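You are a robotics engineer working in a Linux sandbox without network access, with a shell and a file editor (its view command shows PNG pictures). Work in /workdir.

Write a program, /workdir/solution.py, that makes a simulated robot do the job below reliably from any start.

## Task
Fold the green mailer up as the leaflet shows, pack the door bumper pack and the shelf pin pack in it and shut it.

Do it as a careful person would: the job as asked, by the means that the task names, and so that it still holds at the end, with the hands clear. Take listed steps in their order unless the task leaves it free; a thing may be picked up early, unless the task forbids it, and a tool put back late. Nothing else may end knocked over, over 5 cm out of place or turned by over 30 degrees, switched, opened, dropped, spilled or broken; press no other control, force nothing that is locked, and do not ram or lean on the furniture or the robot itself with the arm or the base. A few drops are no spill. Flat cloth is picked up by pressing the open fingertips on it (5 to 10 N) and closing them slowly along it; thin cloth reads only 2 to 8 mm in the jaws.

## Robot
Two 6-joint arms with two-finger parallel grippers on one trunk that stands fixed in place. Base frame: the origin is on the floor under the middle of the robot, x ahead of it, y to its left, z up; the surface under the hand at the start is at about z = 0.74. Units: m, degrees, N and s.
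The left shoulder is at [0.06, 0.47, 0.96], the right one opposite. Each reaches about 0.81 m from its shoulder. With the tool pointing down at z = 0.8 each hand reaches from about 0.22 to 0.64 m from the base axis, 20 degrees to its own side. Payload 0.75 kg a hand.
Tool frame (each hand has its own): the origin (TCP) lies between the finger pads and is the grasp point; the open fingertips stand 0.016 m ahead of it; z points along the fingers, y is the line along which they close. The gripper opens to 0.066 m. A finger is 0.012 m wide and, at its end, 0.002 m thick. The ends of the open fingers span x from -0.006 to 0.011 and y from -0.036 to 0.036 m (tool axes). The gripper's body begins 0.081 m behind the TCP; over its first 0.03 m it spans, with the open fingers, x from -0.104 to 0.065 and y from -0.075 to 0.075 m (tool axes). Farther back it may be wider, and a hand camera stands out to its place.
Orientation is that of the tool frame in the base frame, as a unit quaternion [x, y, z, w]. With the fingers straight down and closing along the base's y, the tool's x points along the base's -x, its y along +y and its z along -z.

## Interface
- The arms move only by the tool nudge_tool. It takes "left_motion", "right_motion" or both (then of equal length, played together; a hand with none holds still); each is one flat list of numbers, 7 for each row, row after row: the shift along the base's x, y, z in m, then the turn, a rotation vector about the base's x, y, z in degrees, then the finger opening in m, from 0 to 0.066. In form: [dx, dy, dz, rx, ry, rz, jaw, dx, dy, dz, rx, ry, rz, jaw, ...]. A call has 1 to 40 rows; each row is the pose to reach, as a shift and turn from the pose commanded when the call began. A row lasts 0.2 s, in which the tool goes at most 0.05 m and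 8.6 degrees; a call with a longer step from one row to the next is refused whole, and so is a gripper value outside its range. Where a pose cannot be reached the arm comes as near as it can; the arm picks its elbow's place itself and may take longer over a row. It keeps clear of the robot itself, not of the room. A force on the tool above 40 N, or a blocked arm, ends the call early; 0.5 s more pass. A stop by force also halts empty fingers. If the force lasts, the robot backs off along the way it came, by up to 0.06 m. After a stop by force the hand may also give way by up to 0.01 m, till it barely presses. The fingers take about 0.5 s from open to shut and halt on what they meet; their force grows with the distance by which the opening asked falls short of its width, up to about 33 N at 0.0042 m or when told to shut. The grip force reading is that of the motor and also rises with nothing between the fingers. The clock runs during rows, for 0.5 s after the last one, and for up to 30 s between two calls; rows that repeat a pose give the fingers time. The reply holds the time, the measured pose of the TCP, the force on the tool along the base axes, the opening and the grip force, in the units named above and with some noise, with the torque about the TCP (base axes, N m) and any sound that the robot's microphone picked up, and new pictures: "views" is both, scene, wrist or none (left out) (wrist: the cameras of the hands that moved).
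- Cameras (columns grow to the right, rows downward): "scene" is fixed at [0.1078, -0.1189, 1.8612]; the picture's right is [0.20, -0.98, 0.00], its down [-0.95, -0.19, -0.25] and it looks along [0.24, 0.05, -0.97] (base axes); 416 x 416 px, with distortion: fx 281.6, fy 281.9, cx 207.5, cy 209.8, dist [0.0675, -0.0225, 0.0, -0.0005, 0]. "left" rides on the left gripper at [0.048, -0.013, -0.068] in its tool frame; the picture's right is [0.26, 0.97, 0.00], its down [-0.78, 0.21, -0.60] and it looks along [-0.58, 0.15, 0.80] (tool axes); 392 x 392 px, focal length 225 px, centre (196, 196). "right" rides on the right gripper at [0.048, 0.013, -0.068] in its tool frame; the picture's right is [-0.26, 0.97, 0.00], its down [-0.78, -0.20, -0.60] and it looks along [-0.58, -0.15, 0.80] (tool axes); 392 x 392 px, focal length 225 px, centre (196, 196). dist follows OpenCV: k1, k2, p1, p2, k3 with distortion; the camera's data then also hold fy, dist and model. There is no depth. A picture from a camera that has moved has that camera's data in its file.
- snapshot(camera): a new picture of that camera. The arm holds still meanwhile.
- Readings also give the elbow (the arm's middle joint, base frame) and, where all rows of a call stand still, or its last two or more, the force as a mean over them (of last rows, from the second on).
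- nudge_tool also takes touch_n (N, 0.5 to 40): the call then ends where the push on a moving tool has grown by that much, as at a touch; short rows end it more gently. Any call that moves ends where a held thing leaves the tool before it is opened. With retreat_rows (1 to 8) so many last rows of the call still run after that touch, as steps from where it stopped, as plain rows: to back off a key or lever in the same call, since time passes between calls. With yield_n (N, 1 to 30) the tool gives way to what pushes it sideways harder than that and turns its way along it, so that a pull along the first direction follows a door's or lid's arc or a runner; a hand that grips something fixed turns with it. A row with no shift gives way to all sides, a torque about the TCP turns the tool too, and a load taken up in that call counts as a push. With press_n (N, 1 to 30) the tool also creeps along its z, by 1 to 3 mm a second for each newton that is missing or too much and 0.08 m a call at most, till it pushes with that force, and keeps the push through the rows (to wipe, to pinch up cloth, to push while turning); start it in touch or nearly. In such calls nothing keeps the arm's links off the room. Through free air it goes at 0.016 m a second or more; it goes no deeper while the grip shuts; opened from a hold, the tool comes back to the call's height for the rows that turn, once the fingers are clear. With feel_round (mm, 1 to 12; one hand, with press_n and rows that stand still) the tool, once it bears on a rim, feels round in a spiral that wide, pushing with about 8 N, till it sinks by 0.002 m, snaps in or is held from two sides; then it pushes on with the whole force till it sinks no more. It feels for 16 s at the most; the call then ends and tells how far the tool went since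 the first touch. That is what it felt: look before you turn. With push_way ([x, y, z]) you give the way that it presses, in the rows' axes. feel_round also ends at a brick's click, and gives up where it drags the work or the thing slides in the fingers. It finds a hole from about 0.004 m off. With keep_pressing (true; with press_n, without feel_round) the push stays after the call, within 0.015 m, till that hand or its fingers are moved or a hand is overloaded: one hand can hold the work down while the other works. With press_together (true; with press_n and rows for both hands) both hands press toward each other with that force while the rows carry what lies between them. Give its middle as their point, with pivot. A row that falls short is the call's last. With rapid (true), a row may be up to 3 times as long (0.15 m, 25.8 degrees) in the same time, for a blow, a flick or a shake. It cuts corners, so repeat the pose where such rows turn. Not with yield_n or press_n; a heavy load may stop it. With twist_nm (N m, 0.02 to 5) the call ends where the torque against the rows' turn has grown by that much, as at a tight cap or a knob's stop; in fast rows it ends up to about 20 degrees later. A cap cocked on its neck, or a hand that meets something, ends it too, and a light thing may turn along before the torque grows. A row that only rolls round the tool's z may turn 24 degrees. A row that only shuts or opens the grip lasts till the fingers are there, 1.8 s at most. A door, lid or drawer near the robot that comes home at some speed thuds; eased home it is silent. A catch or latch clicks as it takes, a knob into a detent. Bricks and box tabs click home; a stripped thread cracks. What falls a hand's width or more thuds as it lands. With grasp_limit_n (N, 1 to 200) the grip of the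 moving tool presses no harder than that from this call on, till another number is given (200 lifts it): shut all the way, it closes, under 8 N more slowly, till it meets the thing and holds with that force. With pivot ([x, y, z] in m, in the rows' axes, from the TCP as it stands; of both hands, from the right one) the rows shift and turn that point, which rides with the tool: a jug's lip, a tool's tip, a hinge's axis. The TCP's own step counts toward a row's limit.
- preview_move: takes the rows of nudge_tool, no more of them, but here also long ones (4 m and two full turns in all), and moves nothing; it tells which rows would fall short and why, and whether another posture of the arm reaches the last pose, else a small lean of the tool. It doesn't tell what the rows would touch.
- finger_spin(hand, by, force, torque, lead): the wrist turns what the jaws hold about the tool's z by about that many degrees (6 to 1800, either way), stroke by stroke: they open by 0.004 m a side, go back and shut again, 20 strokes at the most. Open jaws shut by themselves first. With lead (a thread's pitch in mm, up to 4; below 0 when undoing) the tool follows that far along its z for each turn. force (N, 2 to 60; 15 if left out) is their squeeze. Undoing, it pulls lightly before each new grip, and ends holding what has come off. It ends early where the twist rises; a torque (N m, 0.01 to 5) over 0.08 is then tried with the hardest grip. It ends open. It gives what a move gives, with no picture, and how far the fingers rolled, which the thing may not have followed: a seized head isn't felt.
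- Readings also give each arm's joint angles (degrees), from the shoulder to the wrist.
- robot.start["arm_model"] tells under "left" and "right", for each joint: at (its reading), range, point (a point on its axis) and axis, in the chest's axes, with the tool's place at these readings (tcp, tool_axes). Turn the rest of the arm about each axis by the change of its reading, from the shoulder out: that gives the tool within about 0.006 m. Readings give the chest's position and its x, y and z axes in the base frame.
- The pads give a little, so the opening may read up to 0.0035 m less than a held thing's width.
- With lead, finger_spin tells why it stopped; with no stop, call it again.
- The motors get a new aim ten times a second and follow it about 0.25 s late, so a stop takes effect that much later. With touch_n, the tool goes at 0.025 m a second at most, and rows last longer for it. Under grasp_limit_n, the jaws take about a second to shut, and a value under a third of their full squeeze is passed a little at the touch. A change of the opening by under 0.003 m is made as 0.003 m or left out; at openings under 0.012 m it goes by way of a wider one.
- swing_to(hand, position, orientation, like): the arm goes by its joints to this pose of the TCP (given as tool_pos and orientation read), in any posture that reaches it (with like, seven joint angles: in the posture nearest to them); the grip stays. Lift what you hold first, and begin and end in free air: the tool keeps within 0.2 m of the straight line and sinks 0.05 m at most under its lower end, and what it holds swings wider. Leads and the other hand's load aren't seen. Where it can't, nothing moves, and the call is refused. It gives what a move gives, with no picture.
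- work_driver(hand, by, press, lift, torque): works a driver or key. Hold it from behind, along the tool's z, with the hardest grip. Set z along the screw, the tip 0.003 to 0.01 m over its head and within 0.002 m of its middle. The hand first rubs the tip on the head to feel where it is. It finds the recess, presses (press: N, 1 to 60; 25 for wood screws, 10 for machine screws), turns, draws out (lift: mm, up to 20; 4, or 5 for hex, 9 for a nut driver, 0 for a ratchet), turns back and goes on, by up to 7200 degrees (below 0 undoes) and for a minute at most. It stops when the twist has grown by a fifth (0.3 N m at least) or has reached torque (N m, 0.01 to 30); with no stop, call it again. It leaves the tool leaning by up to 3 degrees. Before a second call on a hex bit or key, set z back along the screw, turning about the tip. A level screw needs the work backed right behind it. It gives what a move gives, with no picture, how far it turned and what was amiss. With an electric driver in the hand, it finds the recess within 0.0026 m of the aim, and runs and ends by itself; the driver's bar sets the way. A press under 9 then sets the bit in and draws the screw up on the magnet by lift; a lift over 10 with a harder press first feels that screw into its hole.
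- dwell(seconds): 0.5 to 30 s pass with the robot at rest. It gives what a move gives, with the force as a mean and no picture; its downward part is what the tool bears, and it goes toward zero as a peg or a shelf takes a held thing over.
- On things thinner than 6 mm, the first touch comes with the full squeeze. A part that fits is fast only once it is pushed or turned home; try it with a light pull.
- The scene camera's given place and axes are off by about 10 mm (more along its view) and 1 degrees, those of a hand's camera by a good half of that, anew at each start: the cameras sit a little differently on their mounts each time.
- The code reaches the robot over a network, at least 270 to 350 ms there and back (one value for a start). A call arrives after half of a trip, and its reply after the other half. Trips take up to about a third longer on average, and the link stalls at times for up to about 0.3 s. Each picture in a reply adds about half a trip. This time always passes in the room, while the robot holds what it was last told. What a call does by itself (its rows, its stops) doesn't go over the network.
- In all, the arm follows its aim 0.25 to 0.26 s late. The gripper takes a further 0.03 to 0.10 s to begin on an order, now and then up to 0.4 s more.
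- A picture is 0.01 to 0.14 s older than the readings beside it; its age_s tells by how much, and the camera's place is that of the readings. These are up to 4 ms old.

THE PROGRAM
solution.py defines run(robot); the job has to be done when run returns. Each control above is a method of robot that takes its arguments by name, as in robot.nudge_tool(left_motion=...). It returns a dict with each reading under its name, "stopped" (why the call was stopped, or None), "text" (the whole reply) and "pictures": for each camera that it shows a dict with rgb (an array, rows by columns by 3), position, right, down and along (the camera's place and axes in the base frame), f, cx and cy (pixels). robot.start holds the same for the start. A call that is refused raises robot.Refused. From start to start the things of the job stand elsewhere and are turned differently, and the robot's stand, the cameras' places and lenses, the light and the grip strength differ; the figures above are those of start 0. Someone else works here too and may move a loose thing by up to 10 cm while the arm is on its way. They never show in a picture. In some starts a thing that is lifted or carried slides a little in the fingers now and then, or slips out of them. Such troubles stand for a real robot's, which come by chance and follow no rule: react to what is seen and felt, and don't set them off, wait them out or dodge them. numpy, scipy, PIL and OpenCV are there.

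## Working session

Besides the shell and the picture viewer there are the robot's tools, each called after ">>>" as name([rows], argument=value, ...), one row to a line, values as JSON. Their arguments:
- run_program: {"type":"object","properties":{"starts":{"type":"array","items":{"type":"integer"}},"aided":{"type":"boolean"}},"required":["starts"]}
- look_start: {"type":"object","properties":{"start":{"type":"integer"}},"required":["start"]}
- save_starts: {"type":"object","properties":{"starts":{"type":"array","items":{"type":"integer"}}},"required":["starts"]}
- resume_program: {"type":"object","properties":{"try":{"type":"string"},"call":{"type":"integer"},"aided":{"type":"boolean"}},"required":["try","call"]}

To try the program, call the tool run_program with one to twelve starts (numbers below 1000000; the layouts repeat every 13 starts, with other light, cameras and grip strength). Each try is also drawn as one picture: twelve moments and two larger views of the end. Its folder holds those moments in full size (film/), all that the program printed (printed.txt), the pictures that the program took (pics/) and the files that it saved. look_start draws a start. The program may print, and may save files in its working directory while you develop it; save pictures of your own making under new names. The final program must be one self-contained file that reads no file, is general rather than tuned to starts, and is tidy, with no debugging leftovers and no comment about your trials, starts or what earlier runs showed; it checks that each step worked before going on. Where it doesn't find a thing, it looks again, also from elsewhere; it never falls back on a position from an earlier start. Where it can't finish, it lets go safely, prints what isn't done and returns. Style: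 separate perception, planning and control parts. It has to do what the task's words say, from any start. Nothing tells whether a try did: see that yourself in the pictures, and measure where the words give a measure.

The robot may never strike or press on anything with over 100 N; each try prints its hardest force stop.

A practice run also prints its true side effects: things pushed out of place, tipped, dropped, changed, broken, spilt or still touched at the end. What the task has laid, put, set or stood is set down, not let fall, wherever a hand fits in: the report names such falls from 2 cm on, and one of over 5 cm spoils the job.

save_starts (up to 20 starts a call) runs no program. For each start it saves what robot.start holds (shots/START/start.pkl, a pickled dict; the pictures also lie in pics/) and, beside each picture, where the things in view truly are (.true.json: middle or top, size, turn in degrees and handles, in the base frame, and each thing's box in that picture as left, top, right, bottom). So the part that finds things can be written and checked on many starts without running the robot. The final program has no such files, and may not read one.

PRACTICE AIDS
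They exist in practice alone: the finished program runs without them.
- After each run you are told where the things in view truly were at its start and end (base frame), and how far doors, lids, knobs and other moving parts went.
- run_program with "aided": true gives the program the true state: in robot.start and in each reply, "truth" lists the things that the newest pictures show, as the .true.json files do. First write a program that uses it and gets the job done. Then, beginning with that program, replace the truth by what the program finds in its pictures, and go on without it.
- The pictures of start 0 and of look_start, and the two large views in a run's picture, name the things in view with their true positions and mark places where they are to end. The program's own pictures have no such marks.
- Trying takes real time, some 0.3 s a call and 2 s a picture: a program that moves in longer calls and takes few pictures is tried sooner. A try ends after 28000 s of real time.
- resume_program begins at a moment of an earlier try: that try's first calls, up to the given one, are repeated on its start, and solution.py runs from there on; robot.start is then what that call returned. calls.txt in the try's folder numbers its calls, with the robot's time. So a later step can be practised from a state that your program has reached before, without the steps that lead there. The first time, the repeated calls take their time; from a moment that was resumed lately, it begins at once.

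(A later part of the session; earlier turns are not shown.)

```bash
cd /workdir; cat src/a_head.py src/b_arm.py src/c_mailer.py
```

```text
"""Folds the green mailer, packs the two packs in it and shuts it.

Lengths are in mm, angles of card and tool in degrees, joint angles in radians.
The parts: geometry, perception, planning, control, and the job itself.
"""
import re
from contextlib import suppress
from itertools import product

import cv2
import numpy as np
from scipy.ndimage import map_coordinates
from scipy.optimize import least_squares
from scipy.spatial.transform import Rotation

HANDS = ('left', 'right')
SIDE = {'left': -1.0, 'right': 1.0}
OTHER = {'left': 'right', 'right': 'left'}
TABLE = 740.0
X, Y, Z = np.eye(3)


class Trouble(Exception):
    """A step did not go as planned."""


# ======================================================================= geometry

def sind(angle):
    return np.sin(np.radians(angle))


def cosd(angle):
    return np.cos(np.radians(angle))


def wrap(angle, period=360.0):
    return (angle + period / 2) % period - period / 2


def unit(vector):
    vector = np.asarray(vector, float)
    return vector / np.linalg.norm(vector, axis=-1, keepdims=True)


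def turn(vector):
    """Rotation matrix of a rotation vector in radians."""
    angle = float(np.sqrt(np.dot(vector, vector)))
    if angle < 1e-12:
        return np.eye(3)
    x, y, z = np.asarray(vector) / angle
    cross = np.array([[0, -z, y], [z, 0, -x], [-y, x, 0]])
    return np.eye(3) + np.sin(angle) * cross + (1 - np.cos(angle)) * cross @ cross


def about(axis, angle):
    return turn(np.radians(angle) * np.asarray(axis, float))


def turn_between(start, end):
    """Rotation vector (radians, base axes) that takes one orientation to the other."""
    return Rotation.from_matrix(end @ start.T).as_rotvec()


def tool_axes(along, camera_side):
    """Tool orientation with the fingers along one direction and the camera toward another."""
    z = unit(along)
    x = unit(camera_side - z * np.dot(camera_side, z))
    return np.c_[x, np.cross(z, x), z]


SHOULDER = {'left': np.array([60.0, 470.0, 960.0]), 'right': np.array([60.0, -470.0, 960.0])}
UPPER_ARM, FOREARM, WRIST_TO_TCP, TCP_TO_TIP = np.array([60.0, 0.0, 300.0]), 300.0, 199.4, 16.0
JOINT_LOW = np.radians([-170, -100, 6, -165, 8, -170])
JOINT_HIGH = np.radians([170, 67, 172, 165, 120, 170])
OPEN = 66.0
GRIPPER = np.array([corner for box in (((-30, 12), (-76, 76), (-81, -105)), ((30, 62), (-26, 26), (-70, -95)),
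                                       ((-104, -30), (-21, 21), (-95, -140)))
                    for corner in product(*(np.linspace(*span, 5) for span in box))])
SHELF_FRONT, SHELF_TOP = 160.0, 830.0


def arm_links(hand, q):
    """Joint axes, elbow, wrist and tool orientation at these joint angles."""
    side = SIDE[hand]
    axes = turn(side * q[0] * Z) @ turn(q[1] * Y)
    pitch = axes[:, 1]
    elbow = SHOULDER[hand] + axes @ UPPER_ARM
    axes = axes @ turn(q[2] * Y)
    forearm = axes[:, 2]
    axes = axes @ turn(side * q[3] * Z) @ turn(q[4] * Y)
    joints = np.array([side * Z, pitch, pitch, side * forearm, axes[:, 1], side * axes[:, 2]])
    return joints, elbow, elbow + FOREARM * forearm, axes @ turn(side * q[5] * Z)


def forward(hand, q):
    """Place of the TCP and orientation of the tool."""
    _, _, wrist, axes = arm_links(hand, q)
    return wrist + WRIST_TO_TCP * axes[:, 2], axes


def inverse(hand, tcp, axes, near=None):
    """Joint angles for a TCP pose (wrist bent forward, or nearest to `near`); None if too far."""
    side = SIDE[hand]
    wrist = tcp - WRIST_TO_TCP * axes[:, 2] - SHOULDER[hand]
    upper, crank = np.linalg.norm(UPPER_ARM), np.arctan2(UPPER_ARM[0], UPPER_ARM[2])
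    cosine = (wrist @ wrist - upper ** 2 - FOREARM ** 2) / (2 * upper * FOREARM)
    if abs(cosine) >= 1:
        return None
    waist, bend = np.arctan2(wrist[1], wrist[0]), np.arccos(cosine)
    lift = (np.arctan2(np.hypot(*wrist[:2]), wrist[2]) - crank
            - np.arctan2(FOREARM * np.sin(bend), upper + FOREARM * cosine))
    rest = (turn(waist * Z) @ turn((lift + bend + crank) * Y)).T @ axes
    choices = [np.array([side * waist, lift, bend + crank,
                         side * np.arctan2(way * rest[1, 2], way * rest[0, 2]),
                         way * np.arccos(np.clip(rest[2, 2], -1, 1)),
                         side * np.arctan2(way * rest[2, 1], -way * rest[2, 0])]) for way in (1, -1)]
    return choices[0] if near is None else min(choices, key=lambda q: np.abs(q - near).sum())


def shelf_gap(hand, q):
    """How far the gripper's body stays from the robot's own shelf, which overhangs the table."""
    tcp, axes = forward(hand, q)
    x, _, z = (tcp + GRIPPER @ axes.T).T
    return np.hypot(np.maximum(x - SHELF_FRONT, 0), np.maximum(z - SHELF_TOP, 0)).min()


def jacobian(hand, q, point):
    """Motion of a point on the tool (3 rows) and turn of the tool (3 rows) by each joint."""
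    joints, elbow, wrist, _ = arm_links(hand, q)
    pivots = np.array([SHOULDER[hand], SHOULDER[hand], elbow, wrist, wrist, wrist])
    return np.c_[np.cross(joints, point - pivots), joints].T


def weight_sag(hand, q):
    """How far the arm's own weight turns each soft joint."""
    joints, elbow, wrist, axes = arm_links(hand, q)
    upper, fore, along, across = (-np.cross(joints, lever)[:, 2] for lever in (
        (elbow - SHOULDER[hand]) / 1000, (wrist - elbow) / 1000, axes[:, 2], axes[:, 0]))
    return np.radians([0, 3.9 * upper[1] + fore[1] + 0.42 * along[1], 1.7 * fore[2] + 0.03 * along[2],
                       0.48 * along[3], 0.53 * along[4], -0.28 * across[5]])


def read_joints(reply, hand):
    """Joint angles of a reply, refined by the finer reading of the tool's place."""
    q = np.radians(np.delete(reply[hand + '_joint angles'], 2))
    tcp = 1000 * np.array(reply[hand + '_tool_pos'])
    slope = jacobian(hand, q, tcp)[:3]
    return q + slope.T @ np.linalg.solve(slope @ slope.T + 2e3 * np.eye(3), tcp - forward(hand, q)[0])


class Calibration:
    """How one arm and its camera truly stand, against what the readings say."""

    def __init__(self, hand, values=None):
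        self.hand = hand
        self.values = np.zeros(15) if values is None else values
        self.joints, self.base = np.radians(self.values[:6]), self.values[6:9]
        self.mount, self.tilt = self.values[9:12], np.radians(self.values[12:])

    def tip(self, q):
        """True place of the point between the fingertips, and true tool orientation."""
        tcp, axes = forward(self.hand, q + self.joints)
        return tcp + self.base + TCP_TO_TIP * axes[:, 2], axes

    def joints_for(self, tip, axes):
        """Joint readings at which the fingertips truly stand so; None if out of reach."""
        q = inverse(self.hand, tip - TCP_TO_TIP * axes[:, 2] - self.base, axes)
        if q is None or (q - self.joints < JOINT_LOW).any() or (q - self.joints > JOINT_HIGH).any():
            return None
        return q - self.joints


CARD = 3.0


class Panel:
    """A panel of the blank: it hangs on `parent` at `crease` mm from the blank's middle, toward `out`.

    Its outline is given as (distance from the crease, place along the crease).
    """

    def __init__(self, parent, out, crease, outline):
        self.parent, self.out, self.crease = parent, out, crease
        self.along = Y if out[0] else X
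        self.outline = np.array(outline, float)
        self.width = np.ptp(self.outline[self.outline[:, 0] == self.outline[:, 0].min(), 1])
        self.flat = (crease + self.outline[:, :1]) * out + self.outline[:, 1:] * self.along

    def cut_sides(self, panels):
        """The sides of the outline that are cut edges rather than creases, as pairs of corner numbers."""
        creases = [p for p in panels.values() if p.parent and self in (p, panels[p.parent])]
        sides = [(i - 1, i) for i in range(len(self.flat))]
        return np.array([side for side in sides if not any(
            np.abs(self.flat[list(side)] @ p.out - p.crease).max() < 1 for p in creases)], int).reshape(-1, 2)


def mirrored(half):
    return half + [(out, -along) for out, along in half[::-1]]


def blank():
    panels = {
        'base': Panel(None, Y, 0.0, mirrored([(-64, 103.2), (64, 103.2)])),
        'front': Panel('base', -Y, 64.0, mirrored([(0, 100), (62.6, 100), (62.6, 10), (55.5, 7), (52.6, 0.1)])),
        'back': Panel('base', Y, 64.0, mirrored([(0, 100), (62.8, 100)])),
        'lid': Panel('back', Y, 126.8, mirrored([(0, 92), (125.1, 92)])),
        'tuck': Panel('lid', Y, 251.9, mirrored([(0, 87), (37, 87), (45, 84.7), (53, 77.5), (55.8, 68)]))}
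    ear = [(0, 67.9), (57.6, 67.9), (60.4, 71), (60.4, 109), (35.1, 122.6), (0, 124.9)]
    wing = [(0, 130), (11, 132), (18, 136), (28, 144.5), (38, 156.5), (54.3, 181), (54.3, 225.5), (0, 244.6)]
    for hand in HANDS:
        out = SIDE[hand] * X
        panels.update({
            hand + ' front ear': Panel('front', out, 99.9, [(a, -b) for a, b in ear]),
            hand + ' back ear': Panel('back', out, 99.9, ear),
            hand + ' outer': Panel('base', out, 103.2, mirrored([(0, 65.3), (63.2, 65.3)])),
            hand + ' top': Panel(hand + ' outer', out, 166.4, mirrored([(0, 61.2), (6.7, 61.2)])),
            hand + ' inner': Panel(hand + ' top', out, 173.1, mirrored([(0, 61.2), (60.9, 58)])),
            hand + ' wing': Panel('lid', out, 92.0, wing)})
    return panels


PANELS = blank()
CREASES = tuple(PANELS)[1:]
CUT_SIDES = {name: panel.cut_sides(PANELS) for name, panel in PANELS.items()}
SLOTS = [(np.array([(95, 21, 0), (99.3, 21, 0), (99.3, 47.5, 0), (95, 47.5, 0)]) * (SIDE[hand], end, 0), hand)
         for hand in HANDS for end in (-1, 1)]


def side_angles(hand, outer, over):
    """The creases of a side whose outer wall is up so far and whose inner wall is turned `over` from it."""
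    return {hand + ' outer': outer, hand + ' top': over / 2, hand + ' inner': over / 2}


class Frame:
    """Where a panel is: its crease, the ways out from and along the crease, its inner face's normal."""

    def __init__(self, origin, out, along, normal):
        self.origin, self.out, self.along, self.normal = origin, out, along, normal

    def way(self, out=0.0, along=0.0, normal=0.0):
        return out * self.out + along * self.along + normal * self.normal

    def at(self, out=0.0, along=0.0, normal=0.0):
        return self.origin + self.way(out, along, normal)

    def bent(self, angle):
        """The same frame, folded about its crease by so much more."""
        return Frame(self.origin, self.way(cosd(angle), 0, sind(angle)), self.along,
                     self.way(-sind(angle), 0, cosd(angle)))


class Mailer:
    """The mailer's place on the table and the angle of each crease (0 is flat)."""

    def __init__(self, x, y, yaw, angles=None):
        self.x, self.y, self.yaw = self.place = np.array([x, y, yaw], float)
        self.angles = dict.fromkeys(CREASES, 0.0)
        self.angles.update(angles or {})
        self.right, self.back, _ = about(Z, yaw).T
        self.poses = {'base': (np.c_[self.right, self.back, Z], self.at(up=CARD / 2))}

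    def __getitem__(self, crease):
        return self.angles[crease]

    def over(self, hand):
        """How far the inner side wall is turned from the outer one."""
        return self[hand + ' top'] + self[hand + ' inner']

    def locked(self, hand):
        return self.over(hand) > 165 and self[hand + ' outer'] > 80

    def covered(self, name):
        return name.endswith('ear') and self.locked(name.split()[0])

    def fixed(self, name):
        """Whether locked side walls hold this crease."""
        if name in ('front', 'back'):
            return all(map(self.locked, HANDS))
        return name.split()[-1] in ('ear', 'outer', 'top', 'inner') and self.locked(name.split()[0])

    def folded(self, angles):
        return Mailer(self.x, self.y, self.yaw, {**self.angles, **angles})

    def placed(self, x, y, yaw):
        return Mailer(x, y, yaw, self.angles)

    def away(self, point):
        return np.hypot(self.x - point[0], self.y - point[1])

    def off(self, place):
        """How far the mailer is from lying at that place; a degree of turn counts as 3 mm."""
        return max(self.away(place), 3 * abs(wrap(self.yaw - place[2])))

    def way(self, right=0.0, back=0.0, up=0.0):
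        return right * self.right + back * self.back + up * Z

    def at(self, right=0.0, back=0.0, up=0.0):
        """A point given from the middle of the base and the table's top."""
        return np.array([self.x, self.y, TABLE]) + self.way(right, back, up)

    def pose(self, name):
        """Rotation and shift that take a panel from the flat blank's axes to its place."""
        if name not in self.poses:
            panel = PANELS[name]
            axes, shift = self.pose(panel.parent)
            bent = axes @ about([panel.out[1], -panel.out[0], 0], self.angles[name])
            self.poses[name] = bent, shift + (axes - bent) @ panel.out * panel.crease
        return self.poses[name]

    def frame(self, name, angle=None):
        """A panel's frame, as it stands or with its own crease at the given angle."""
        panel, (axes, shift) = PANELS[name], self.pose(name)
        frame = Frame(shift + axes @ panel.out * panel.crease, axes @ panel.out, axes @ panel.along, axes[:, 2])
        return frame if angle is None else frame.bent(angle - self.angles[name])

    def corners(self, name):
        axes, shift = self.pose(name)
        return PANELS[name].flat @ axes.T + shift


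class Pack:
    """One of the two packs, lying flat."""

    SIZES = {'door bumper pack': np.array([90.0, 50.0, 18.0]), 'shelf pin pack': np.array([75.0, 45.0, 18.0])}

    def __init__(self, name, x, y, yaw, floor=TABLE):
        self.name, self.size, self.foot, self.yaw = name, self.SIZES[name], np.array([x, y, floor]), yaw

    def corners(self):
        unit_box = np.array([(x, y, z) for x in (-0.5, 0.5) for y in (-0.5, 0.5) for z in (0, 1)])
        return (unit_box * self.size) @ about(Z, self.yaw).T + self.foot
```

```bash
cd /workdir; cat src/e_plan.py
```

```text
# ======================================================================= planning

class Goal:
    """A point on a hand's way. What is left out stays as it was; `push` is the force to exert."""

    def __init__(self, tip=None, axes=None, jaw=None, push=None):
        self.tip, self.axes, self.jaw, self.push = tip, axes, jaw, push

    def shifted(self, shift):
        return Goal(self.tip + shift, self.axes, self.jaw, self.push)


WALL_PLACE, LID_PLACE = (412.0, 85.0, -78.0), (335.0, 35.0, -90.0)
BOX_PLACE, PACKING_PLACE = (361.0, 80.0, -91.0), (351.0, -8.0, -85.0)
PACK_OF = {'left': 'shelf pin pack', 'right': 'door bumper pack'}
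PARKING = {'left': (340.0, 450.0), 'right': (360.0, -375.0)}
DOWN, GRASP_HEIGHT, GRASP_LEAN = tool_axes(-Z, -X), 5.0, 10.0
SURVEY = {
    'left': [(66, 4, 122, -52, 51, -31), (57, 6, 117, 15, 40, 42), (42, 5, 126, 72, 27, 18), (11, 21, 144, 114, 77, 1),
             (19, 49, 65, 65, 75, 110), (26, 50, 64, 48, 108, -18), (29, 55, 43, 18, 108, -58)],
    'right': [(81, 19, 113, -80, 61, -35), (31, 47, 65, 70, 72, 93), (24, 30, 113, 104, 61, 58), (53, 0, 126, 75, 24, 37),
              (54, 19, 116, 49, 27, 16), (35, 52, 64, 57, 90, 21), (38, 54, 35, 13, 107, -68)]}
FRONT_HOLD, LID_HOLD, CRANK_HOLD = (-21, 28, -0.73, 0.27, -14), (30, 187, 0.35, -0.4, -100), (-14, 7, 0.09, -0.37, 54)
FLAP_HOLD = (200, -15, 0.4, 0, -90)
EAR_CAMERA = {'front': -30, 'back': -50}
OVERFOLD = {'front': (150, 89, 162), 'back': (153, 84, 160), 'front ear': (147, 90, 165), 'back ear': (150, 90, 165),
            'tuck': (122, 71, 140), 'wing': (155, 91, 172)}
ASIDE = {'left': (-45, -4, -0.05, -0.02, 86), 'right': (42, -1, 0.14, -0.07, 86)}
LOCK_HOLD = {'left': (-21, 4, -0.35, -0.04, 34), 'right': (25, 12, 0.31, -0.32, 130)}
WING_HOLD = {'left': (0, 33, 0, -0.37, 91), 'right': (31, 8, 0.28, -0.28, 112)}
CATCH_LEAN, SCOOP_LEAN, SCOOP_FORCE, HOLD_FORCE, DRAG_FORCE = 10.0, 24.0, 11.0, 25.0, 10.0
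CLOSE, FAR = 210.0, 330.0
PACK_GRIP, CARD_GRIP, SEAT_GRIP, FULL_GRIP, SEAT_FORCE = 12.0, 18.0, 22.0, 200.0, 33.0
STIFFNESS, KEPT, TABLE_FRICTION = 0.035, 0.56, 0.72
CRANK = [(0, 0, 45, 0), (20, 3, 35, 5), (45, 5, 10, 12), (65, 0, -5, 15), (80, -12, -5, 18), (95, -22, -5, 20),
         (108, -30, 0, 22), (118, -36, 0, 24)]
SIDE_RISE = [(0, 0, 4, 36), (8, 12, 20, 36), (30, 24, 20, 30), (55, 40, 20, 24), (78, 56, 20, 24)]


def between(stages, count):
    """Rows of numbers that run evenly through the stages, `count` rows to each."""
    stages = np.array(stages, float)
    return [a + share * (b - a) for a, b in zip(stages, stages[1:]) for share in np.arange(1, count + 1) / count]


def leaning(toward, lean, camera_side):
    """Fingers down, with the wrist leaning that way."""
    return tool_axes(-Z * cosd(lean) - toward * sind(lean), camera_side)


def by_finger(point, axes, jaw, side, push=None):
    """The goal that puts the tip of the finger on that side at the point."""
    return Goal(point - jaw / 2 * axes[:, 1] * np.sign(axes[:, 1] @ side), axes, jaw, push)


def outward(hand):
    return -SIDE[hand] * Y


def viewing(hand, target, toward, distance, camera_side=-X):
    """The open hand's camera looks at the target from that direction, past the fingertips."""
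    ray = unit([-0.31, -0.08 * SIDE[hand], 0.95])
    axes = tool_axes(-toward, camera_side) @ tool_axes(ray, X).T
    return Goal(target + distance * unit(toward) - axes @ [48, 13 * SIDE[hand], -84], axes, OPEN, 0 * Z)


def overviews(mailer, hand, distance):
    """One camera looks from over the mailer and one from its front, each from its own side; the best poses first."""
    x, y, _ = np.clip(mailer.at(45 * SIDE[hand]), (280, -130, 0), (440, 220, 0))
    return [viewing(hand, np.array([x, y, TABLE + 30]), Z + more * (0.42 * outward(hand) - (0.48 if hand == 'left' else 0.08) * X), distance)
            for more in (1, 1.3, 1.7, 2.2)]


def close_ups(hand, spot, distance):
    """Poses that look at a spot on the table from above, or else more from the shoulder's side."""
    return [viewing(hand, spot, Z + lean * unit((SHOULDER[hand] - spot) * (1, 1, 0)), distance) for lean in (0.25, 0, 0.5, 0.8, 1.2, -0.3)]


def search_spots(hand):
    return [np.array([x, 0, TABLE]) + y * outward(hand) for y in (330, 480, 170, 20) for x in (280, 450)]


def drag_route(mailer, place):
    """Places of the flat blank on its way: sideways first, so that the lid stays away from the table's back, and a
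    little too far, as the fingers slip."""
    start = np.array([mailer.x, mailer.y, place[2] + wrap(mailer.yaw - place[2])])
    end = place + np.clip((place - start) * (0.15, 0.15, 0.5), (-12, -12, -10), (12, 12, 10))
    stages = [start, (min(start[0], end[0]), *end[1:]), end] if mailer.away(place) > 50 and end[0] > start[0] + 20 else [start, end]
    return [mailer] + [mailer.placed(*stage) for stage in between(stages, 6)]


def drag_ways(route, hand):
    """Shut fingers ride on the flat side wall, best where they stay well within reach. They trail the wrist, lest
    friction dig them in."""
    ways = []
    for (out, trail), right in product(((0.35, 0.3), (0.4, 0.15), (0.45, 0)), (122, 150, 200)):
        choices = [[mailer.at(right * SIDE[hand], back, CARD) for mailer in route] for back in (0, 15, -15, 30, -30, 45, -45)]
        spots = min(choices, key=lambda way: max(45, *(abs(spot[0] - 365) for spot in way)))
        axes = tool_axes(-Z - out * outward(hand) - trail * X * max(unit(spots[-1] - spots[-2])[0], 0), -X)
        ways.append([Goal(spots[0], axes, 0)] + [Goal(end, axes, push=DRAG_FORCE * (TABLE_FRICTION * unit(end - start) - Z))
                                                 for start, end in zip(spots, spots[1:])])
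    return ways


def wall_pinch(mailer, hand, jaw=None):
    """Fingers astride the standing front wall."""
    return Goal(mailer.frame('front').at(42, 22 * SIDE[hand]), leaning(SIDE[hand] * mailer.right, 8, SIDE[hand] * mailer.right), jaw)


def pack_grasps(pack, hand):
    """The ways to take a pack by its long sides, the easiest first; the later ones tilt away from the robot."""
    long_side = about(Z, pack.yaw) @ X
    long_side = long_side * np.sign(long_side @ (0.6 * outward(hand) - X) + 1e-9)
    return [Goal(pack.foot + max(GRASP_HEIGHT, 2.5 + OPEN / 2 * sind(tilt)) * Z,
                 about(long_side * np.sign(long_side[1]), tilt) @ leaning(-way * long_side, GRASP_LEAN, way * long_side), OPEN)
            for tilt in (0, 6, 10, 14) for way in (1, -1)]


def holding(mailer, right, back, lean_right, lean_back, camera):
    """Shut fingers on the base; the camera is turned by that angle from the right toward the back."""
    return Goal(mailer.at(right, back, CARD), tool_axes(-mailer.way(lean_right, lean_back, 1),
                                                        mailer.way(cosd(camera), sind(camera))), 0)


def overfold(name, bent, angle):
    """How far to bend a crease so that it springs back to where it should stand; farther where it has been bent to
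    `bent` before and stands at `angle` only."""
    first, rest, most = OVERFOLD[name.split(' ', 1)[-1]]
    if bent is None or angle < 0.35 * bent:
        return bent or first
    return min(bent + max(rest - angle, 0) / KEPT, most)


def crease_moment(name, angle):
    """What it takes, in N mm, to bend a fresh crease so far."""
    return STIFFNESS * PANELS[name].width * np.sign(angle) * min(abs(angle), 0.43 * abs(angle) + 7)


class Scoop:
    """Raises the edge of a flap that lies on the table, so that the open hand's outer finger gets under it."""

    def __init__(self, mailer, name, along, camera_side):
        self.name, self.along, self.camera_side = name, along, camera_side
        self.length, flat = PANELS[name].outline[:, 0].max(), mailer.folded(dict.fromkeys(CREASES, 0))
        self.flap, self.edge = flat.frame(name), mailer.frame(name).at(self.length, along)
        self.gap = self.edge[2] - TABLE - CARD / 2

    def at(self, frame, beyond=0.0, off=-1.0, push=None, lean=SCOOP_LEAN, jaw=OPEN):
        """The fingertip so far beyond the edge of the flap, as it stands in that frame."""
        return by_finger(frame.at(self.length + beyond, self.along, off),
                         leaning(self.flap.out, lean, self.camera_side), jaw, self.flap.out, push)

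    def start(self):
        return self.at(self.flap, 4, lean=CATCH_LEAN)

    def engage(self):
        """Slides over the table up to the edge, and presses against it."""
        return [self.at(self.flap, -1, push=-SCOOP_FORCE * self.flap.out - 3 * Z, lean=CATCH_LEAN)] + [Goal()] * 6

    def lift(self):
        """Friction carries the edge up, quickly lest it creep off, till the crease takes a set; the finger lets go."""
        way = [self.at(self.flap.bent(angle), -1, push=-SCOOP_FORCE * self.flap.out + Z * angle / 25, lean=CATCH_LEAN + angle / 4)
               for angle in (0, 3, 10, 20, 31, 42, 45, 45, 45)]
        return way + [self.at(self.flap.bent(40), 8, push=0 * Z), self.start().shifted(20 * Z)]

    def under(self, lean):
        """Down to the table, and in under the raised edge."""
        return [self.at(self.flap, beyond, off, push, lean) for beyond, off, push in (
            (6, 8, 0 * Z), (4, 0, -Z), (-3, 0, -Z - 2 * self.flap.out))]

    def bending(self, frame, angle, depth, lean=SCOOP_LEAN, jaw=OPEN):
        """So deep under the flap, with the force that bends its crease so far."""
        return self.at(frame, -depth, -2, crease_moment(self.name, angle) / (self.length - depth) * frame.normal, lean, jaw)

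    def overfolding(self, first, top):
        """The finger carries the flap round, while the other one draws in out of the holding hand's way."""
        return [self.bending(self.flap.bent(angle), angle, min(angle / 2.5, 16), jaw=np.interp(angle, [70, 110], [OPEN, 32]))
                for angle in np.r_[first:top:7, top]]


def wing_pinch(mailer, hand, back, lid, wing, tilt, depth=13.0, off=0.0, jaw=None, push=None):
    """Fingers on a lid wing, pointing at its crease, with the mailer folded so."""
    frame = mailer.folded({'back': back, 'lid': lid, hand + ' wing': wing}).frame(hand + ' wing')
    return Goal(frame.at(depth, 198, off), tool_axes(frame.way(-cosd(tilt), -sind(tilt)), -frame.along), jaw, push)


def crank(mailer, hand, back, lid, wing, tilt):
    """The pinch on the wing, with the force that bends both creases and one that holds the base down."""
    force = (crease_moment('back', back) - crease_moment('lid', lid)) / PANELS['back'].outline[:, 0].max()
    push = mailer.frame('back', back).way(-np.interp(back, [30, 65, 85, 118, 135, 155], [0, 5, 14, 16, 10, 5.5]), 0, force)
    return wing_pinch(mailer, hand, back, lid, wing, tilt, push=push + 0.1 * SIDE[hand] * min(push[2], 0) * mailer.right)


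def crank_stages(back, top):
    """Back wall, lid, wing and tilt of the hand, from the back wall's angle on up to `top`."""
    stages = np.array(CRANK + [(top, -36 - 0.8 * (top - 118), 0, 24)])
    return [[np.interp(angle, stages[:, 0], column) for column in stages.T] for angle in np.r_[back:top:4.0, top]]


def wing_entry(mailer, hand, stage):
    """With one finger under the wing, the hand shuts on it."""
    return [wing_pinch(mailer, hand, *stage, off=max(jaw / 2 - 3, 0), jaw=jaw, push=0 * Z)
            for jaw in (66, 66, 58, 48, 36, 24, 12, 0, 0, 0)]


def under_wing(mailer, hand, stage):
    """One finger goes under the wing of a lid that is off the table."""
    wing, axes = mailer.frame(hand + ' wing'), wing_pinch(mailer, hand, *stage).axes
    return [by_finger(wing.at(out, 198, off), axes, OPEN, -wing.normal) for out, off in ((72, -7), (40, -5))]


def ear_push(mailer, hand, wall, angle, share):
    """Shut fingers behind an ear at that angle, with that share of the force that bends it so far."""
    name, end, side = '%s %s ear' % (hand, wall), 1 if wall == 'back' else -1, SIDE[hand]
    ear = mailer.frame(name, angle)
    up = mailer.way(side * np.interp(angle, [45, 150], [1.2, 0.8]), -end * np.interp(angle, [110, 155], [0, 0.22]), 1)
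    return Goal(ear.at(47, 80 * end, -5), tool_axes(-up, mailer.way(side * cosd(EAR_CAMERA[wall]), sind(EAR_CAMERA[wall]))), 0,
                share * crease_moment(name, max(angle, 20)) / 47 * ear.normal)


def ear_way(mailer, hand, wall, top):
    """Comes from outside, gets behind an ear and pushes it round to that angle."""
    first = min(mailer['%s %s ear' % (hand, wall)], 60) - 24
    way = [ear_push(mailer, hand, wall, angle, np.clip((angle - first - 24) / 30, 0, 1)) for angle in np.r_[first:top:9, top]]
    return [way[0].shifted(mailer.way(SIDE[hand] * 40, 0, 25) * (first < 0))] + way


def ear_press(mailer, hand, wall, share, force):
    """Shut fingers on an ear's top edge, or on the side wall over it, that share of the way to where the ear stands
    square and its wall upright."""
    name = '%s %s ear' % (hand, wall)
    square = {wall: 93, name: min(mailer[name], 90 - 0.5 * max(mailer[name] - 95, 0))}
    ear = mailer.folded({crease: mailer[crease] + share * (angle - mailer[crease]) for crease, angle in square.items()}).frame(name)
    height = 128.5 if mailer.locked(hand) else 123
    return Goal(ear.at(28, height if wall == 'back' else -height), leaning(outward(hand), 8, -outward(hand)), 0, -force * Z)


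def side_folded(mailer, hand, outer, over):
    return mailer.folded(side_angles(hand, outer, over))


def straddle(mailer, hand, outer, over, radius, lean, jaw=None):
    """One fingertip on the inner side wall's outer face; the other, unless `jaw` is given, on the outer wall's."""
    folded = side_folded(mailer, hand, outer, over)
    point, wall = folded.frame(hand + ' inner').at(radius, 0, -CARD / 2), folded.frame(hand + ' outer')
    out = SIDE[hand] * mailer.right
    axes = about(mailer.right, 7) @ leaning(out, lean, -mailer.back)
    if jaw is None:
        jaw = (CARD / 2 + (point - wall.origin) @ wall.normal) / abs(axes[:, 1] @ wall.normal)
    return by_finger(point, axes, jaw, -out, -np.interp(outer + over, [140, 180, 225, 240], [0, 3, 3, 0]) * Z)


def side_way(mailer, hand):
    """Raises a side wall from where it stands and turns its inner wall over into the box."""
    outer, over, last = mailer[hand + ' outer'] - 6, mailer.over(hand) - 6, (88, 156, 53, -3)
    if mailer.locked(hand):
        return [straddle(mailer, hand, 90, 175, 50, -3, 30)]
    if over > 55:
        stages = [(outer, over - 6, 42, 28 + 0.8 * (86 - outer)), (86, 105, 45, 22), (87, 148, 48, 2)]
        first = straddle(mailer, hand, *stages[0], OPEN)
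        way = [first.shifted(-55 * first.axes[:, 2]), first]
    else:
        stages, rise = [(86, 92, 47, 28), (86, 105, 45, 22), (87, 148, 48, 2)], [(outer, over, 48, 28, 56)]
        way = [straddle(mailer, hand, *row) for row in rise + between(rise + [(76, 60, 48, 28, 56), (*stages[0], 62)], 7)]
    return way + [straddle(mailer, hand, *row) for row in between(stages, 10) + between([stages[-1], last], 4)]


def wall_grip(mailer, hand, lean):
    """Fingers on both faces of the doubled side wall, leaning in over the box by that angle."""
    return straddle(mailer, hand, 90, 180, 48, -lean, 8)


def side_squeeze(mailer, hand, start, height, lean):
    """From `start`, the fingers shut on the side wall at that height. Meanwhile they lean in, so that the inner one
    lifts the tabs along the base and does not jam them."""
    shut, upright = wall_grip(mailer, hand, lean), wall_grip(mailer, hand, 0).axes
    end = np.r_[shut.tip[:2], height]
    return [Goal(start.tip + share * (end - start.tip), shut.axes, start.jaw + share * (8 - start.jaw), 0 * Z)
            for share in np.linspace(0.2, 1, 5)] + [Goal(end, jaw=0)] * 7 + [Goal(axes=upright)] * 3


def tuck_pinch(mailer, lid, tuck, depth=22.0, jaw=None):
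    """The left hand's fingers on the tuck flap from the side, so deep, with lid and flap at those angles."""
    flap = mailer.folded({'lid': lid, 'tuck': tuck}).frame('tuck')
    return Goal(flap.at(35, depth - 87), tool_axes(flap.along, flap.out), jaw)


def wing_push(mailer, hand, angle, radius, play, share):
    """From the side: one fingertip on the outer face of a wing at that angle, with that share of the force that bends
    it; the other is `play` behind the lid, which gives way a little."""
    mailer = mailer.folded({'lid': mailer['lid'] + share * np.interp(angle, [0, 30, 60, 95], [0, 5, 5, 0])})
    flat, wing = mailer.frame(hand + ' wing', 0), mailer.frame(hand + ' wing', angle)
    point = wing.at(radius, 186, -CARD / 2)
    jaw = np.clip((point - flat.origin) @ flat.normal + CARD / 2 + play, 12, OPEN)
    axes = tool_axes(flat.way(-1, 0, -np.interp(angle, [20, 120], [0.4, 0])), -flat.along)
    return by_finger(point, axes, jaw, flat.normal, -share * crease_moment(hand + ' wing', angle) / radius * max(sind(angle), 0) * flat.out)


def wing_ways(mailer, hand, top):
    """The way that folds a wing over to `top`, and the way back, slow enough that it does not snap open."""
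    first, top = min(mailer[hand + ' wing'], 70) - 35, min(top, 166)
    return ([wing_push(mailer, hand, angle, 44, np.interp(angle, [110, 134], [20, 0]), 1) for angle in np.r_[first:top:8, top]],
            [wing_push(mailer, hand, angle, 41, 5, 0) for angle in np.arange(min(top, 160) - 4, 66, -6)])


def corner_grip(mailer, lid, tuck, play=0.0, out=0.0):
    """The left hand's fingers astride the crease between lid and tuck flap, always on the same two spots, so that they
    bend it by shutting. `play` takes the front finger off the flap, `out` takes both back from the crease."""
    folded = mailer.folded({'lid': lid, 'tuck': tuck})
    point = folded.frame('lid').at(85, -60, -CARD / 2)
    across = folded.frame('tuck').at(32, -60, -CARD / 2) - point
    up, tilt = np.cross(unit(across), mailer.right), np.interp(lid, [-40, 10, 40, 56], [72, 52, 32, 22])
    axes = tool_axes(mailer.right * sind(tilt) - up * cosd(tilt), -mailer.right)
    return by_finger(point + (6 * sind(tilt) + out) * up, axes, min(np.linalg.norm(across) + play, OPEN), -across)


def tucking_way(mailer):
    """Pinches the tuck flap in and takes the lid down till the flap's edge is behind the front wall: quickly and ever
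    tighter, as the fingers creep toward the crease."""
    stages = [(10, mailer['tuck']), (30, 104), (43, 122), (70, 128)]
    return [corner_grip(mailer, *row) for row in between(stages, 6)]


def lid_press(mailer, lid):
    """One finger of the left hand on the lid and the other in the air before it."""
    point, up = mailer.frame('lid', lid).at(85, -60, -CARD / 2), mailer.way(0, -sind(10), cosd(10))
    return by_finger(point + 2 * up, tool_axes(mailer.right * sind(22) - up * cosd(22), -mailer.right), OPEN, mailer.back)


def wall_press(mailer):
    """Open fingers on the top edge of the front wall, leaning out of the lid's way."""
    return Goal(mailer.frame('front').at(64, 0, -0.5), leaning(-mailer.back, 17, mailer.back), 60)


def side_press(mailer):
    """Shut fingers on the top of the right side wall, leaning out of the lid's way."""
    return Goal(mailer.at(100.5, -53, 68), leaning(mailer.right, 35, -mailer.right), 0)


def pack_place(mailer, hand):
    """The grasp on the hand's pack where that is to lie in the box."""
    return Goal(mailer.at(35 * SIDE[hand], 4, CARD + GRASP_HEIGHT), leaning(-mailer.back, GRASP_LEAN, mailer.back))


def pack_route(mailer, hand):
    """A pack stays low till it is beside the box; then it goes over the side wall, in front of the lid's wing."""
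    place = pack_place(mailer, hand)
    return [place.shifted(mailer.way(right * SIDE[hand], back, up))
            for right, back, up in ((165, -20, 20), (135, -26, 84), (0, -26, 84), (0, 0, 76))]


def in_box(mailer, pack):
    """Whether the pack lies on the base, out of the way of the wings and the tuck flap."""
    corners = pack.corners() - mailer.at()
    return np.abs(corners @ mailer.right).max() < 86 and -54 < (corners @ mailer.back).min() and (corners @ mailer.back).max() < 68
```

```bash
cd /workdir; cat src/f_ctl.py; cat dev/h.py; cat dev/build.py
```

```text
# ======================================================================= control

class Servo:
    """Aims one soft arm: learns its joints' friction, its sag and the offset of its command."""

    GIVE = np.radians([0.58, 0.225, 0.19, 0.68, 0.42, 3.0]) / 1000

    def __init__(self, hand, reply):
        self.hand, self.calibration = hand, Calibration(hand)
        self.model = np.r_[np.radians([0.17, 0.72, 0.43, 0.25, 0.2, 0.2]), np.ones(6), np.zeros(6)]
        self.doubt = np.diag(np.r_[np.radians([0.05, 0.15, 0.1, 0.08, 0.05, 0.05]), np.full(6, 0.2),
                                   np.zeros(6)] ** 2)
        self.jaw = OPEN
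        self.read(reply)
        self.restart()

    def read(self, reply):
        self.q = read_joints(reply, self.hand)
        self.force = np.array(reply[self.hand + '_wrist_force'])
        self.opening = 1000 * reply[self.hand + '_opening']

    def restart(self):
        """Starts afresh from the readings: the arm hangs under its command, by a height known only roughly."""
        self.aim, self.way, self.push = self.q, np.zeros(6), np.zeros(3)
        self.command = forward(self.hand, self.q - 0.75 * weight_sag(self.hand, self.q))
        self.model[12:] = self.doubt[12:] = self.doubt[:, 12:] = 0
        self.doubt[12:, 12:] = np.diag(np.r_[8, 8, 10, np.radians([1.5] * 3)] ** 2)

    def now(self):
        return self.calibration.tip(self.q)

    def aimed(self):
        return self.calibration.tip(self.aim)

    def miss(self):
        return self.now()[0] - self.aimed()[0]

    def _drift(self, q, way):
        """Linear map from the model to how far the joints come to rest off their command."""
        tcp, axes = forward(self.hand, q)
        slope = jacobian(self.hand, q, tcp)
        slope[3:] = axes.T @ slope[3:]
        return np.c_[-np.diag(way), np.diag(weight_sag(self.hand, q)), np.linalg.inv(slope)]

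    def row(self, q, way, push):
        """The command that brings the joints to q, moving that way and pushing so."""
        tcp, axes = forward(self.hand, q)
        load = self.GIVE * (push @ jacobian(self.hand, q, tcp + TCP_TO_TIP * axes[:, 2])[:3])
        tcp, axes = forward(self.hand, q + load - self._drift(q, way)[:, :12] @ self.model[:12])
        return tcp - self.model[12:15], axes @ turn(-self.model[15:])

    def rows(self, path):
        """Commands for a path of (joints, jaw, push). Each joint's friction is made up for, but not while the hand
        pushes on the spot: there the joints would creep on."""
        way, mark, last, rows = self.way, self.aim, self.aim, []
        for q, jaw, push in path:
            moves = np.abs(q - mark) > np.radians(0.04)
            way, mark = np.where(moves, np.sign(q - mark), way), np.where(moves, q, mark)
            if push.any() and np.abs(q - last).max() < 1e-5:
                way = np.zeros(6)
            rows.append((self.row(q, way, push), q, way, jaw, push))
            last = q
        return rows

    def learn(self, before):
        """Kalman update after a move through free air."""
        travel = np.abs(self.q - before)
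        self.doubt[12:, 12:] += np.diag(np.r_[[1.0] * 3, np.radians([0.3] * 3)] ** 2) * min(travel.sum(), 1)
        slope = self._drift(self.q, self.way)
        noise = np.radians([0.11, 0.12, 0.15, 0.3, 0.15, 0.3]) + self.model[:6] * (travel < np.radians(0.08))
        gain = self.doubt @ slope.T @ np.linalg.inv(slope @ self.doubt @ slope.T + np.diag(noise ** 2))
        self.model = self.model + gain @ (self.q - self.aim)
        self.doubt = self.doubt - gain @ slope @ self.doubt
        self.aim = self.q


class Hands:
    """Moves both hands along ways of goals."""

    def __init__(self, robot):
        self.robot, self.reply, self.clicks = robot, robot.start, 0
        self.servo = {hand: Servo(hand, robot.start) for hand in HANDS}

    def __getitem__(self, hand):
        return self.servo[hand]

    def path(self, hand, goals, step, by_joints):
        """Cuts a way into rows of (joints, jaw, push)."""
        servo = self.servo[hand]
        (tip, axes), q, jaw, push, path = servo.aimed(), servo.aim, servo.jaw, servo.push, []
        for goal in goals:
            end = tip if goal.tip is None else goal.tip
            end_axes = axes if goal.axes is None else goal.axes
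            end_push = push if goal.push is None else np.asarray(goal.push, float)
            jaw = jaw if goal.jaw is None else goal.jaw
            end_q, spin = servo.calibration.joints_for(end, end_axes), turn_between(axes, end_axes)
            if end_q is None:
                raise Trouble('the %s hand cannot reach %s' % (hand, np.round(end)))
            swing = np.abs(end_q - q) @ [1, 1, 1, 0.5, 1, 0.5] if by_joints else np.linalg.norm(spin)
            count = max(1, int(np.ceil(max(np.linalg.norm(end - tip) / step, np.degrees(swing) / 5,
                                           np.linalg.norm(end_push - push) / 4) - 1e-6)))
            for share in np.arange(1, count + 1) / count:
                between = q + share * (end_q - q) if by_joints else servo.calibration.joints_for(
                    tip + share * (end - tip), turn(share * spin) @ axes)
                if between is None:
                    raise Trouble('the %s hand cannot get to %s' % (hand, np.round(end)))
                path.append((between, jaw, push + share * (end_push - push)))
            tip, axes, q, push = end, end_axes, end_q, end_push
        return path

    def move(self, ways, step=5.0, free=False, by_joints=False, **options):
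        """Plays the ways (hand: goals). Moves through free air end gently and are learnt from."""
        paths = {hand: self.path(hand, goals, step, by_joints) for hand, goals in ways.items()}
        before = {hand: self.servo[hand].q for hand in paths}
        for hand, path in paths.items():
            if free:
                start, (end, jaw, push) = path[-2][0] if len(path) > 1 else self.servo[hand].aim, path[-1]
                path[-1:] = [(end + share * (start - end), jaw, push) for share in (0.45, 0.15, 0)]
        self._follow(paths, options)
        for hand in paths if free else ():
            self.servo[hand].learn(before[hand])
        return self.reply

    def reachable(self, hand, choices, above=0.0):
        """The first of the goals, or ways, that the hand reaches with some room to spare, also from so far above."""
        for choice in choices:
            postures = [self.servo[hand].calibration.joints_for(goal.tip + shift, goal.axes) for goal in np.ravel(choice)
                        for shift in (0, above * Z, 12 * unit((goal.tip - SHOULDER[hand]) * (1, 1, 0)))]
            if all(q is not None and shelf_gap(hand, q) > 22 for q in postures):
                return choice
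        raise Trouble('the %s hand cannot reach %s' % (hand, np.round(np.ravel(choices[0])[0].tip)))

    def travel(self, goals):
        """By the joints, through free air, to one goal for each hand."""
        self.move({hand: [goal] for hand, goal in goals.items()}, 30, free=True, by_joints=True)

    def withdraw(self, hands, way=60 * Z, **options):
        """Stops pushing and backs off."""
        self.move({hand: [Goal(push=0 * Z), Goal(self.servo[hand].aimed()[0] + way)] for hand in hands}, 20,
                  free=True, **options)

    def approach(self, goals, above=100.0, gap=6.0):
        """Comes down to just over the goals."""
        self.travel({hand: goal.shifted(above * Z) for hand, goal in goals.items()})
        for height, step in ((gap + 18, 25), (gap, 7)):
            self.move({hand: [goal.shifted(height * Z)] for hand, goal in goals.items()}, step, free=True)

    def press(self, goals, force, above=100.0):
        """Comes down on the goals and bears on them with that force."""
        self.approach(goals, above)
        self.move({hand: [goal, Goal(push=-force * Z)] for hand, goal in goals.items()}, 4)
        if max(abs(self.servo[hand].miss()[2]) for hand in goals) > 12:
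            raise Trouble('a finger does not bear where it should')

    def back_off(self, hand, opening, grip):
        """After a mishap: stops pushing, sets the fingers, and leaves backward and upward as far as it reaches."""
        servo = self.servo[hand]
        tip, axes = servo.now()
        back = tip - axes[:, 2] * np.clip(TABLE + 200 - tip[2], 0, 70)
        for goal in (Goal(tip, axes, servo.jaw, 0 * Z), Goal(jaw=opening), Goal(back),
                     *(Goal(np.r_[back[:2], height]) for height in TABLE + np.array([110, 150, 190]) if height > back[2])):
            with suppress(Trouble):
                self.move({hand: [goal, Goal(), Goal()]}, 15, free=goal.jaw is None, grasp_limit_n=grip)

    def insist(self, hand, times=2):
        """Where the card resists more or less than was reckoned, moves the aim on by what the hand falls short."""
        servo = self.servo[hand]
        goal = servo.aimed()[0]
        for _ in range(times):
            self.move({hand: [Goal(servo.aimed()[0] + 0.8 * (goal - servo.now()[0]))] + [Goal()] * 5})

    def dwell(self, seconds):
        self.reply = self.robot.dwell(seconds=seconds)
        for servo in self.servo.values():
            servo.read(self.reply)

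    def view(self, hand):
        return View(self.robot.snapshot(camera=hand)['pictures'][hand], hand, self.servo[hand].q)

    def scene(self):
        return View(self.robot.snapshot(camera='scene')['pictures']['scene'])

    def calibrations(self):
        return {hand: servo.calibration for hand, servo in self.servo.items()}

    def _follow(self, paths, options, tries=3):
        """Plays the paths. A stop for which no moving hand's force is to blame slackens both hands: they take up
        their loads again and go on."""
        holds = {hand: (servo.aim, servo.jaw, servo.push) for hand, servo in self.servo.items()
                 if hand not in paths and servo.push.any()}
        rows = {hand: self.servo[hand].rows(path) for hand, path in paths.items()}
        length = max(map(len, rows.values()))
        for first in range(0, length, 40):
            last = min(first + 40, length)
            why = self._play({hand: [part[min(i, len(part) - 1)] for i in range(first, last)]
                              for hand, part in rows.items()}, options if last == length else {})
            if why:
                break
        else:
            return
        stop = re.search(r'row (\d+) \((\w+) hand\)', why)
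        if not (tries and stop and ('left the tool' in why or stop[2] in holds)):
            raise Trouble('a move was cut short: %s' % why)
        if holds:
            self._follow({hand: [(q, jaw, share * push) for share in (0.2, 0.4, 0.6, 0.8, 0.9)]
                          for hand, (q, jaw, push) in holds.items()}, {}, 0)
        done = max(first + int(stop[1]) - 2, 0)
        self._follow({hand: path[min(done, len(path) - 1):] for hand, path in paths.items()}, options, tries - 1)

    def _play(self, rows, options):
        """One call of the robot. Gives the reason if it ended early."""
        motions = {}
        for hand, part in rows.items():
            tcp, axes = self.servo[hand].command
            motions[hand + '_motion'] = [float(value) for (end, end_axes), _, _, jaw, _ in part for value in np.r_[
                (end - tcp) / 1000, np.degrees(turn_between(axes, end_axes)), jaw / 1000]]
        try:
            self.reply = self.robot.nudge_tool(**motions, **options)
        except self.robot.Refused as refusal:
            raise Trouble('a move was refused: %s' % refusal)
        for hand, part in rows.items():
            servo = self.servo[hand]
            servo.command, servo.aim, servo.way, servo.jaw, servo.push = part[-1]
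        self.clicks += self.reply.get('heard', '').count('click')
        why = self.reply['stopped'] or 'out of reach' * ('out of reach' in self.reply['text'])
        for hand, servo in self.servo.items():
            servo.read(self.reply)
            if self.reply['stopped'] or why and hand in rows:
                servo.restart()
        return why

# ---- development harness
import pickle as _pk, builtins as _bi, traceback as _tb, base64 as _b64, zlib as _zl
np.set_printoptions(precision=1, suppress=True, linewidth=200)
TN = lambda n: n + ' wall' if n.split()[-1] in ('front', 'back', 'outer', 'inner') else n.replace('tuck', 'tuck flap').replace('top', 'wall top').replace('wing', 'lid wing')
AB = lambda n: ''.join(w[0] for w in n.split()) if ' ' in n else n
_out, _log, _T, _ck = [], [], {}, {}
def print(*a, **k): _out.append(' '.join(str(x) for x in a))
def _truth(r): return {t['name'].replace('green mailer ', ''): t for t in r.get('truth') or []}
def _fmt(m, names=CREASES):
    if m['left top'] > 60 and m['right top'] > 60 and getattr(_job, 'quiet', 0): names = [n for n in names if n.split()[-1] not in ('ear', 'outer', 'inner')]
    return '@%.0f %.0f %.1f ' % (m.x, m.y, m.yaw) + ' '.join(('%s=%.1f' if n.split()[-1] in ('top', 'inner', 'outer') and m[n] > 60 else '%s=%.0f') % (AB(n), m[n]) for n in names if abs(m[n]) > 1.5)
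class _Spy:
    def __init__(s, robot):
        s._r = robot; s.start = robot.start; s.Refused = robot.Refused; s.n = 0; s.dry = getattr(robot, 'dry', None) is True; s.fresh = {}
        _log.append(('start', {}, robot.start, 0)); _T.update(_truth(robot.start))
    def __getattr__(s, n):
        f = getattr(s._r, n)
        def g(**kw):
            if n != 'snapshot' and '_job' in globals() and not s.dry: _ck['c%d' % s.n] = _pk.dumps(_save(_job))
            r = f(**kw); s.n += 1; _log.append((n, kw, r, s.n)); T = _truth(r); _T.update(T); s.fresh.update(T)
            for w in ('click', 'thud', 'crack', 'tear', 'snap', 'crunch'):
                if n != 'snapshot' and w in r.get('text', ''): i = r['text'].index(w); print('   sound', s.n, r['text'][max(i - 25, 0):i + 30].replace('\n', ' ')); break
            return r
        return g
def _true_mailer(m, T):
    if 'green mailer' not in _T: return m
    t = _T['green mailer']; m = m.placed(1e3 * t['centre'][0], 1e3 * t['centre'][1], t['yaw']).folded({n: T[TN(n)]['now'] for n in CREASES if TN(n) in T})
    ks = [n for n in ('front', 'back', 'left outer', 'right outer') if TN(n) in T]
    if ks: m = m.placed(*least_squares(lambda p: np.r_[np.concatenate([m.placed(*p).frame(n).origin[:2] - 1e3 * np.array(T[TN(n)]['pivot'][:2]) for n in ks]), p[0] - m.x, p[1] - m.y, p[2] - m.yaw], [m.x, m.y, m.yaw]).x)
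    a, b = getattr(_job, 'gauge', ((0, 0, 0), (0, 0, 0))); p = about(Z, b[2] - a[2])[:2, :2] @ (m.x - a[0], m.y - a[1])
    return m.placed(p[0] + b[0], p[1] + b[1], m.yaw + b[2] - a[2])
def _note(s, tag, hand=None, cams=None):
    r = s.hands.robot
    if r.dry: return
    r.fresh = {}
    for c in cams or ([hand] if hand else ['scene']): r.snapshot(camera=c)
    m = _true_mailer(s.mailer, r.fresh) if _T else s.mailer; M = np.array([m.right, m.back, Z]); tilt = r.fresh.get('green mailer', {}).get('tilt')
    print(r.n, tag, _fmt(m, [n for n in CREASES if TN(n) in r.fresh]), 'TILT%d' % tilt if tilt else '', *([] if hand is None else ['| miss', M @ s.hands[hand].miss(), 'F', M @ s.hands[hand].force, 'op %.1f' % s.hands[hand].opening]))
Job.note = _note
_track = track; _looks = []
def track(views, cals, mailer, *a, **k):
    r = _job.hands.robot
    if r.dry: return mailer, 0.1
    _looks.append(dict(n=r.n, nv=len(views), m=(mailer.x, mailer.y, mailer.yaw, mailer.angles), a=a, k=k, cal={h: c.values for h, c in cals.items()}, q=[v.q for v in views]))
    if _T:
        t = _true_mailer(mailer, _T); _looks[-1]['true'] = (t.x, t.y, t.yaw, t.angles)
    if TRUE_EYES and _T:
        print(r.n, 'TRUE', _fmt(t)); return t, 0.1
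    m, d = _track(views, cals, mailer, *a, **k)
    if _T: print(r.n, 'S%d' % len(views), _fmt(m), '| mf%.2f' % d, 'e%.1f %.1f %.1f' % (m.x - t.x, m.y - t.y, m.yaw - t.yaw), ' '.join('%s%+.0f' % (AB(n), m[n] - t[n]) for n in CREASES if abs(m[n] - t[n]) > (1.5 if n in ('front', 'back') else 3.5)))
    else: print(r.n, 'S%d' % len(views), _fmt(m), '| mf%.2f' % d)
    return m, d
_find_pack = find_pack
def find_pack(name, views, cals, *a, **k):
    p = _find_pack(name, views, cals, *a, **k); t = _T.get(name)
    if t and len(views) < 3: print(_job.hands.robot.n, 'PACK', name[:5], 'true', np.round(1e3 * np.array(t['centre'])), t['yaw'], t.get('tilt'), 'seen', p and (np.round(p.foot[:2]), round(p.yaw)))
    return p
def _save(j):
    S = {h: {**j.hands[h].__dict__, 'calibration': j.hands[h].calibration.values} for h in HANDS}; m = j.mailer
    return dict(n=j.hands.robot.n, S=S, m=m and (m.x, m.y, m.yaw, m.angles), P={k: p and (*p.foot[:2], p.yaw, p.foot[2]) for k, p in j.packs.items()}, T=dict(_T), clicks=j.hands.clicks,
                X={k: v for k, v in j.__dict__.items() if k not in ('hands', 'mailer', 'packs', 'unhidden')})
def _load(j, c):
    for h in HANDS: j.hands[h].__dict__.update(c['S'][h]); j.hands[h].calibration = Calibration(h, c['S'][h]['calibration'])
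    j.mailer = c['m'] and Mailer(*c['m']); j.packs = {k: p and Pack(PACK_OF[k], *p) for k, p in c['P'].items()}; j.hands.clicks = c['clicks']; j.unhidden = c['U']; j.hands.robot.n = c['n']; _T.update(c['T']); j.__dict__.update(c['X'])
def run(robot):
    global _job
    spy = _Spy(robot); c = CHECKPOINT and _pk.loads(_zl.decompress(_b64.b64decode(CHECKPOINT)))
    if c and 'left_tool_pos' not in spy.start:
        spy.start = dict(spy.start)
        for h in HANDS: spy.start.update({h + '_joint angles': np.insert(np.degrees(c['S'][h]['q']), 2, 0), h + '_tool_pos': forward(h, c['S'][h]['q'])[0] / 1e3, h + '_wrist_force': [0, 0, 0], h + '_opening': 0})
    try:
        j = _job = Job(spy)
        if c: _load(j, c)
        if spy.dry: robot.attach(j)
        steps = j.steps(); i = FIRST
        for i, (name, step) in list(enumerate(steps))[FIRST:LAST + 1]:
            _ck[i] = _pk.dumps(_save(j)); print('== step', i, name, 'call', spy.n, 't %.0f' % j.hands.reply.get('time', 0))
            j.quiet = i > 8; step()
            if i == 0 and _T and not spy.dry: t = _true_mailer(j.mailer, _truth(spy.start)); j.gauge = (t.x, t.y, t.yaw), (j.mailer.x, j.mailer.y, j.mailer.yaw)
            if i == 0 and not spy.dry: print('cal', *[j.hands[h].calibration.values for h in HANDS], 'scatter', j.scatter, _fmt(j.mailer), [(p.foot[:2], round(p.yaw)) for p in j.packs.values() if p])
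        _ck[i + 1] = _pk.dumps(_save(j)); print('== end call', spy.n, 't %.0f' % j.hands.reply.get('time', 0))
    except BaseException:
        t = _tb.format_exc(); print(" < ".join(l.strip().split("line ")[-1] for l in t.splitlines() if l.strip().startswith("File"))[-300:], t.splitlines()[-1])
    finally:
        if not spy.dry:
            _ck['fingers'] = _job.unhidden; _pk.dump(_log, open('log.pkl', 'wb')); _pk.dump(_ck, open('ck.pkl', 'wb')); _pk.dump(_looks, open('looks.pkl', 'wb')); open('out.txt', 'w').write('\n'.join(_out) + '\n')
# build.py FIRST LAST [run folder with checkpoint] [true] [x=extra.py]
import sys,glob,pickle,zlib,base64
a=sys.argv[1:]; first,last=int(a[0]),int(a[1]); run=next((x for x in a[2:] if x[0].isdigit()),None); ck=None
if run:
    run=glob.glob('/workdir/runs/%s*'%run)[0]; CK=pickle.load(open(run+'/ck.pkl','rb')); raw=pickle.dumps({**pickle.loads(CK[next((x for x in a[2:] if x[0]=='c' and x[1:].isdigit()),first)]),'U':CK['fingers']}); ck=base64.b64encode(zlib.compress(raw)).decode(); print('resume',run.split('/')[-1],'call',pickle.loads(raw)['n'])
src=''.join(open(f).read() for f in sorted(glob.glob('/workdir/src/[a-g]_*.py')))
ex=''.join(open(x[2:]).read() for x in a if x.startswith('x='))
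open('/workdir/solution.py','w').write(src+'\nFIRST, LAST, TRUE_EYES, CHECKPOINT = %r\n'%((first,last,'true' in a,ck),)+open('/workdir/dev/h.py').read()+ex)
```

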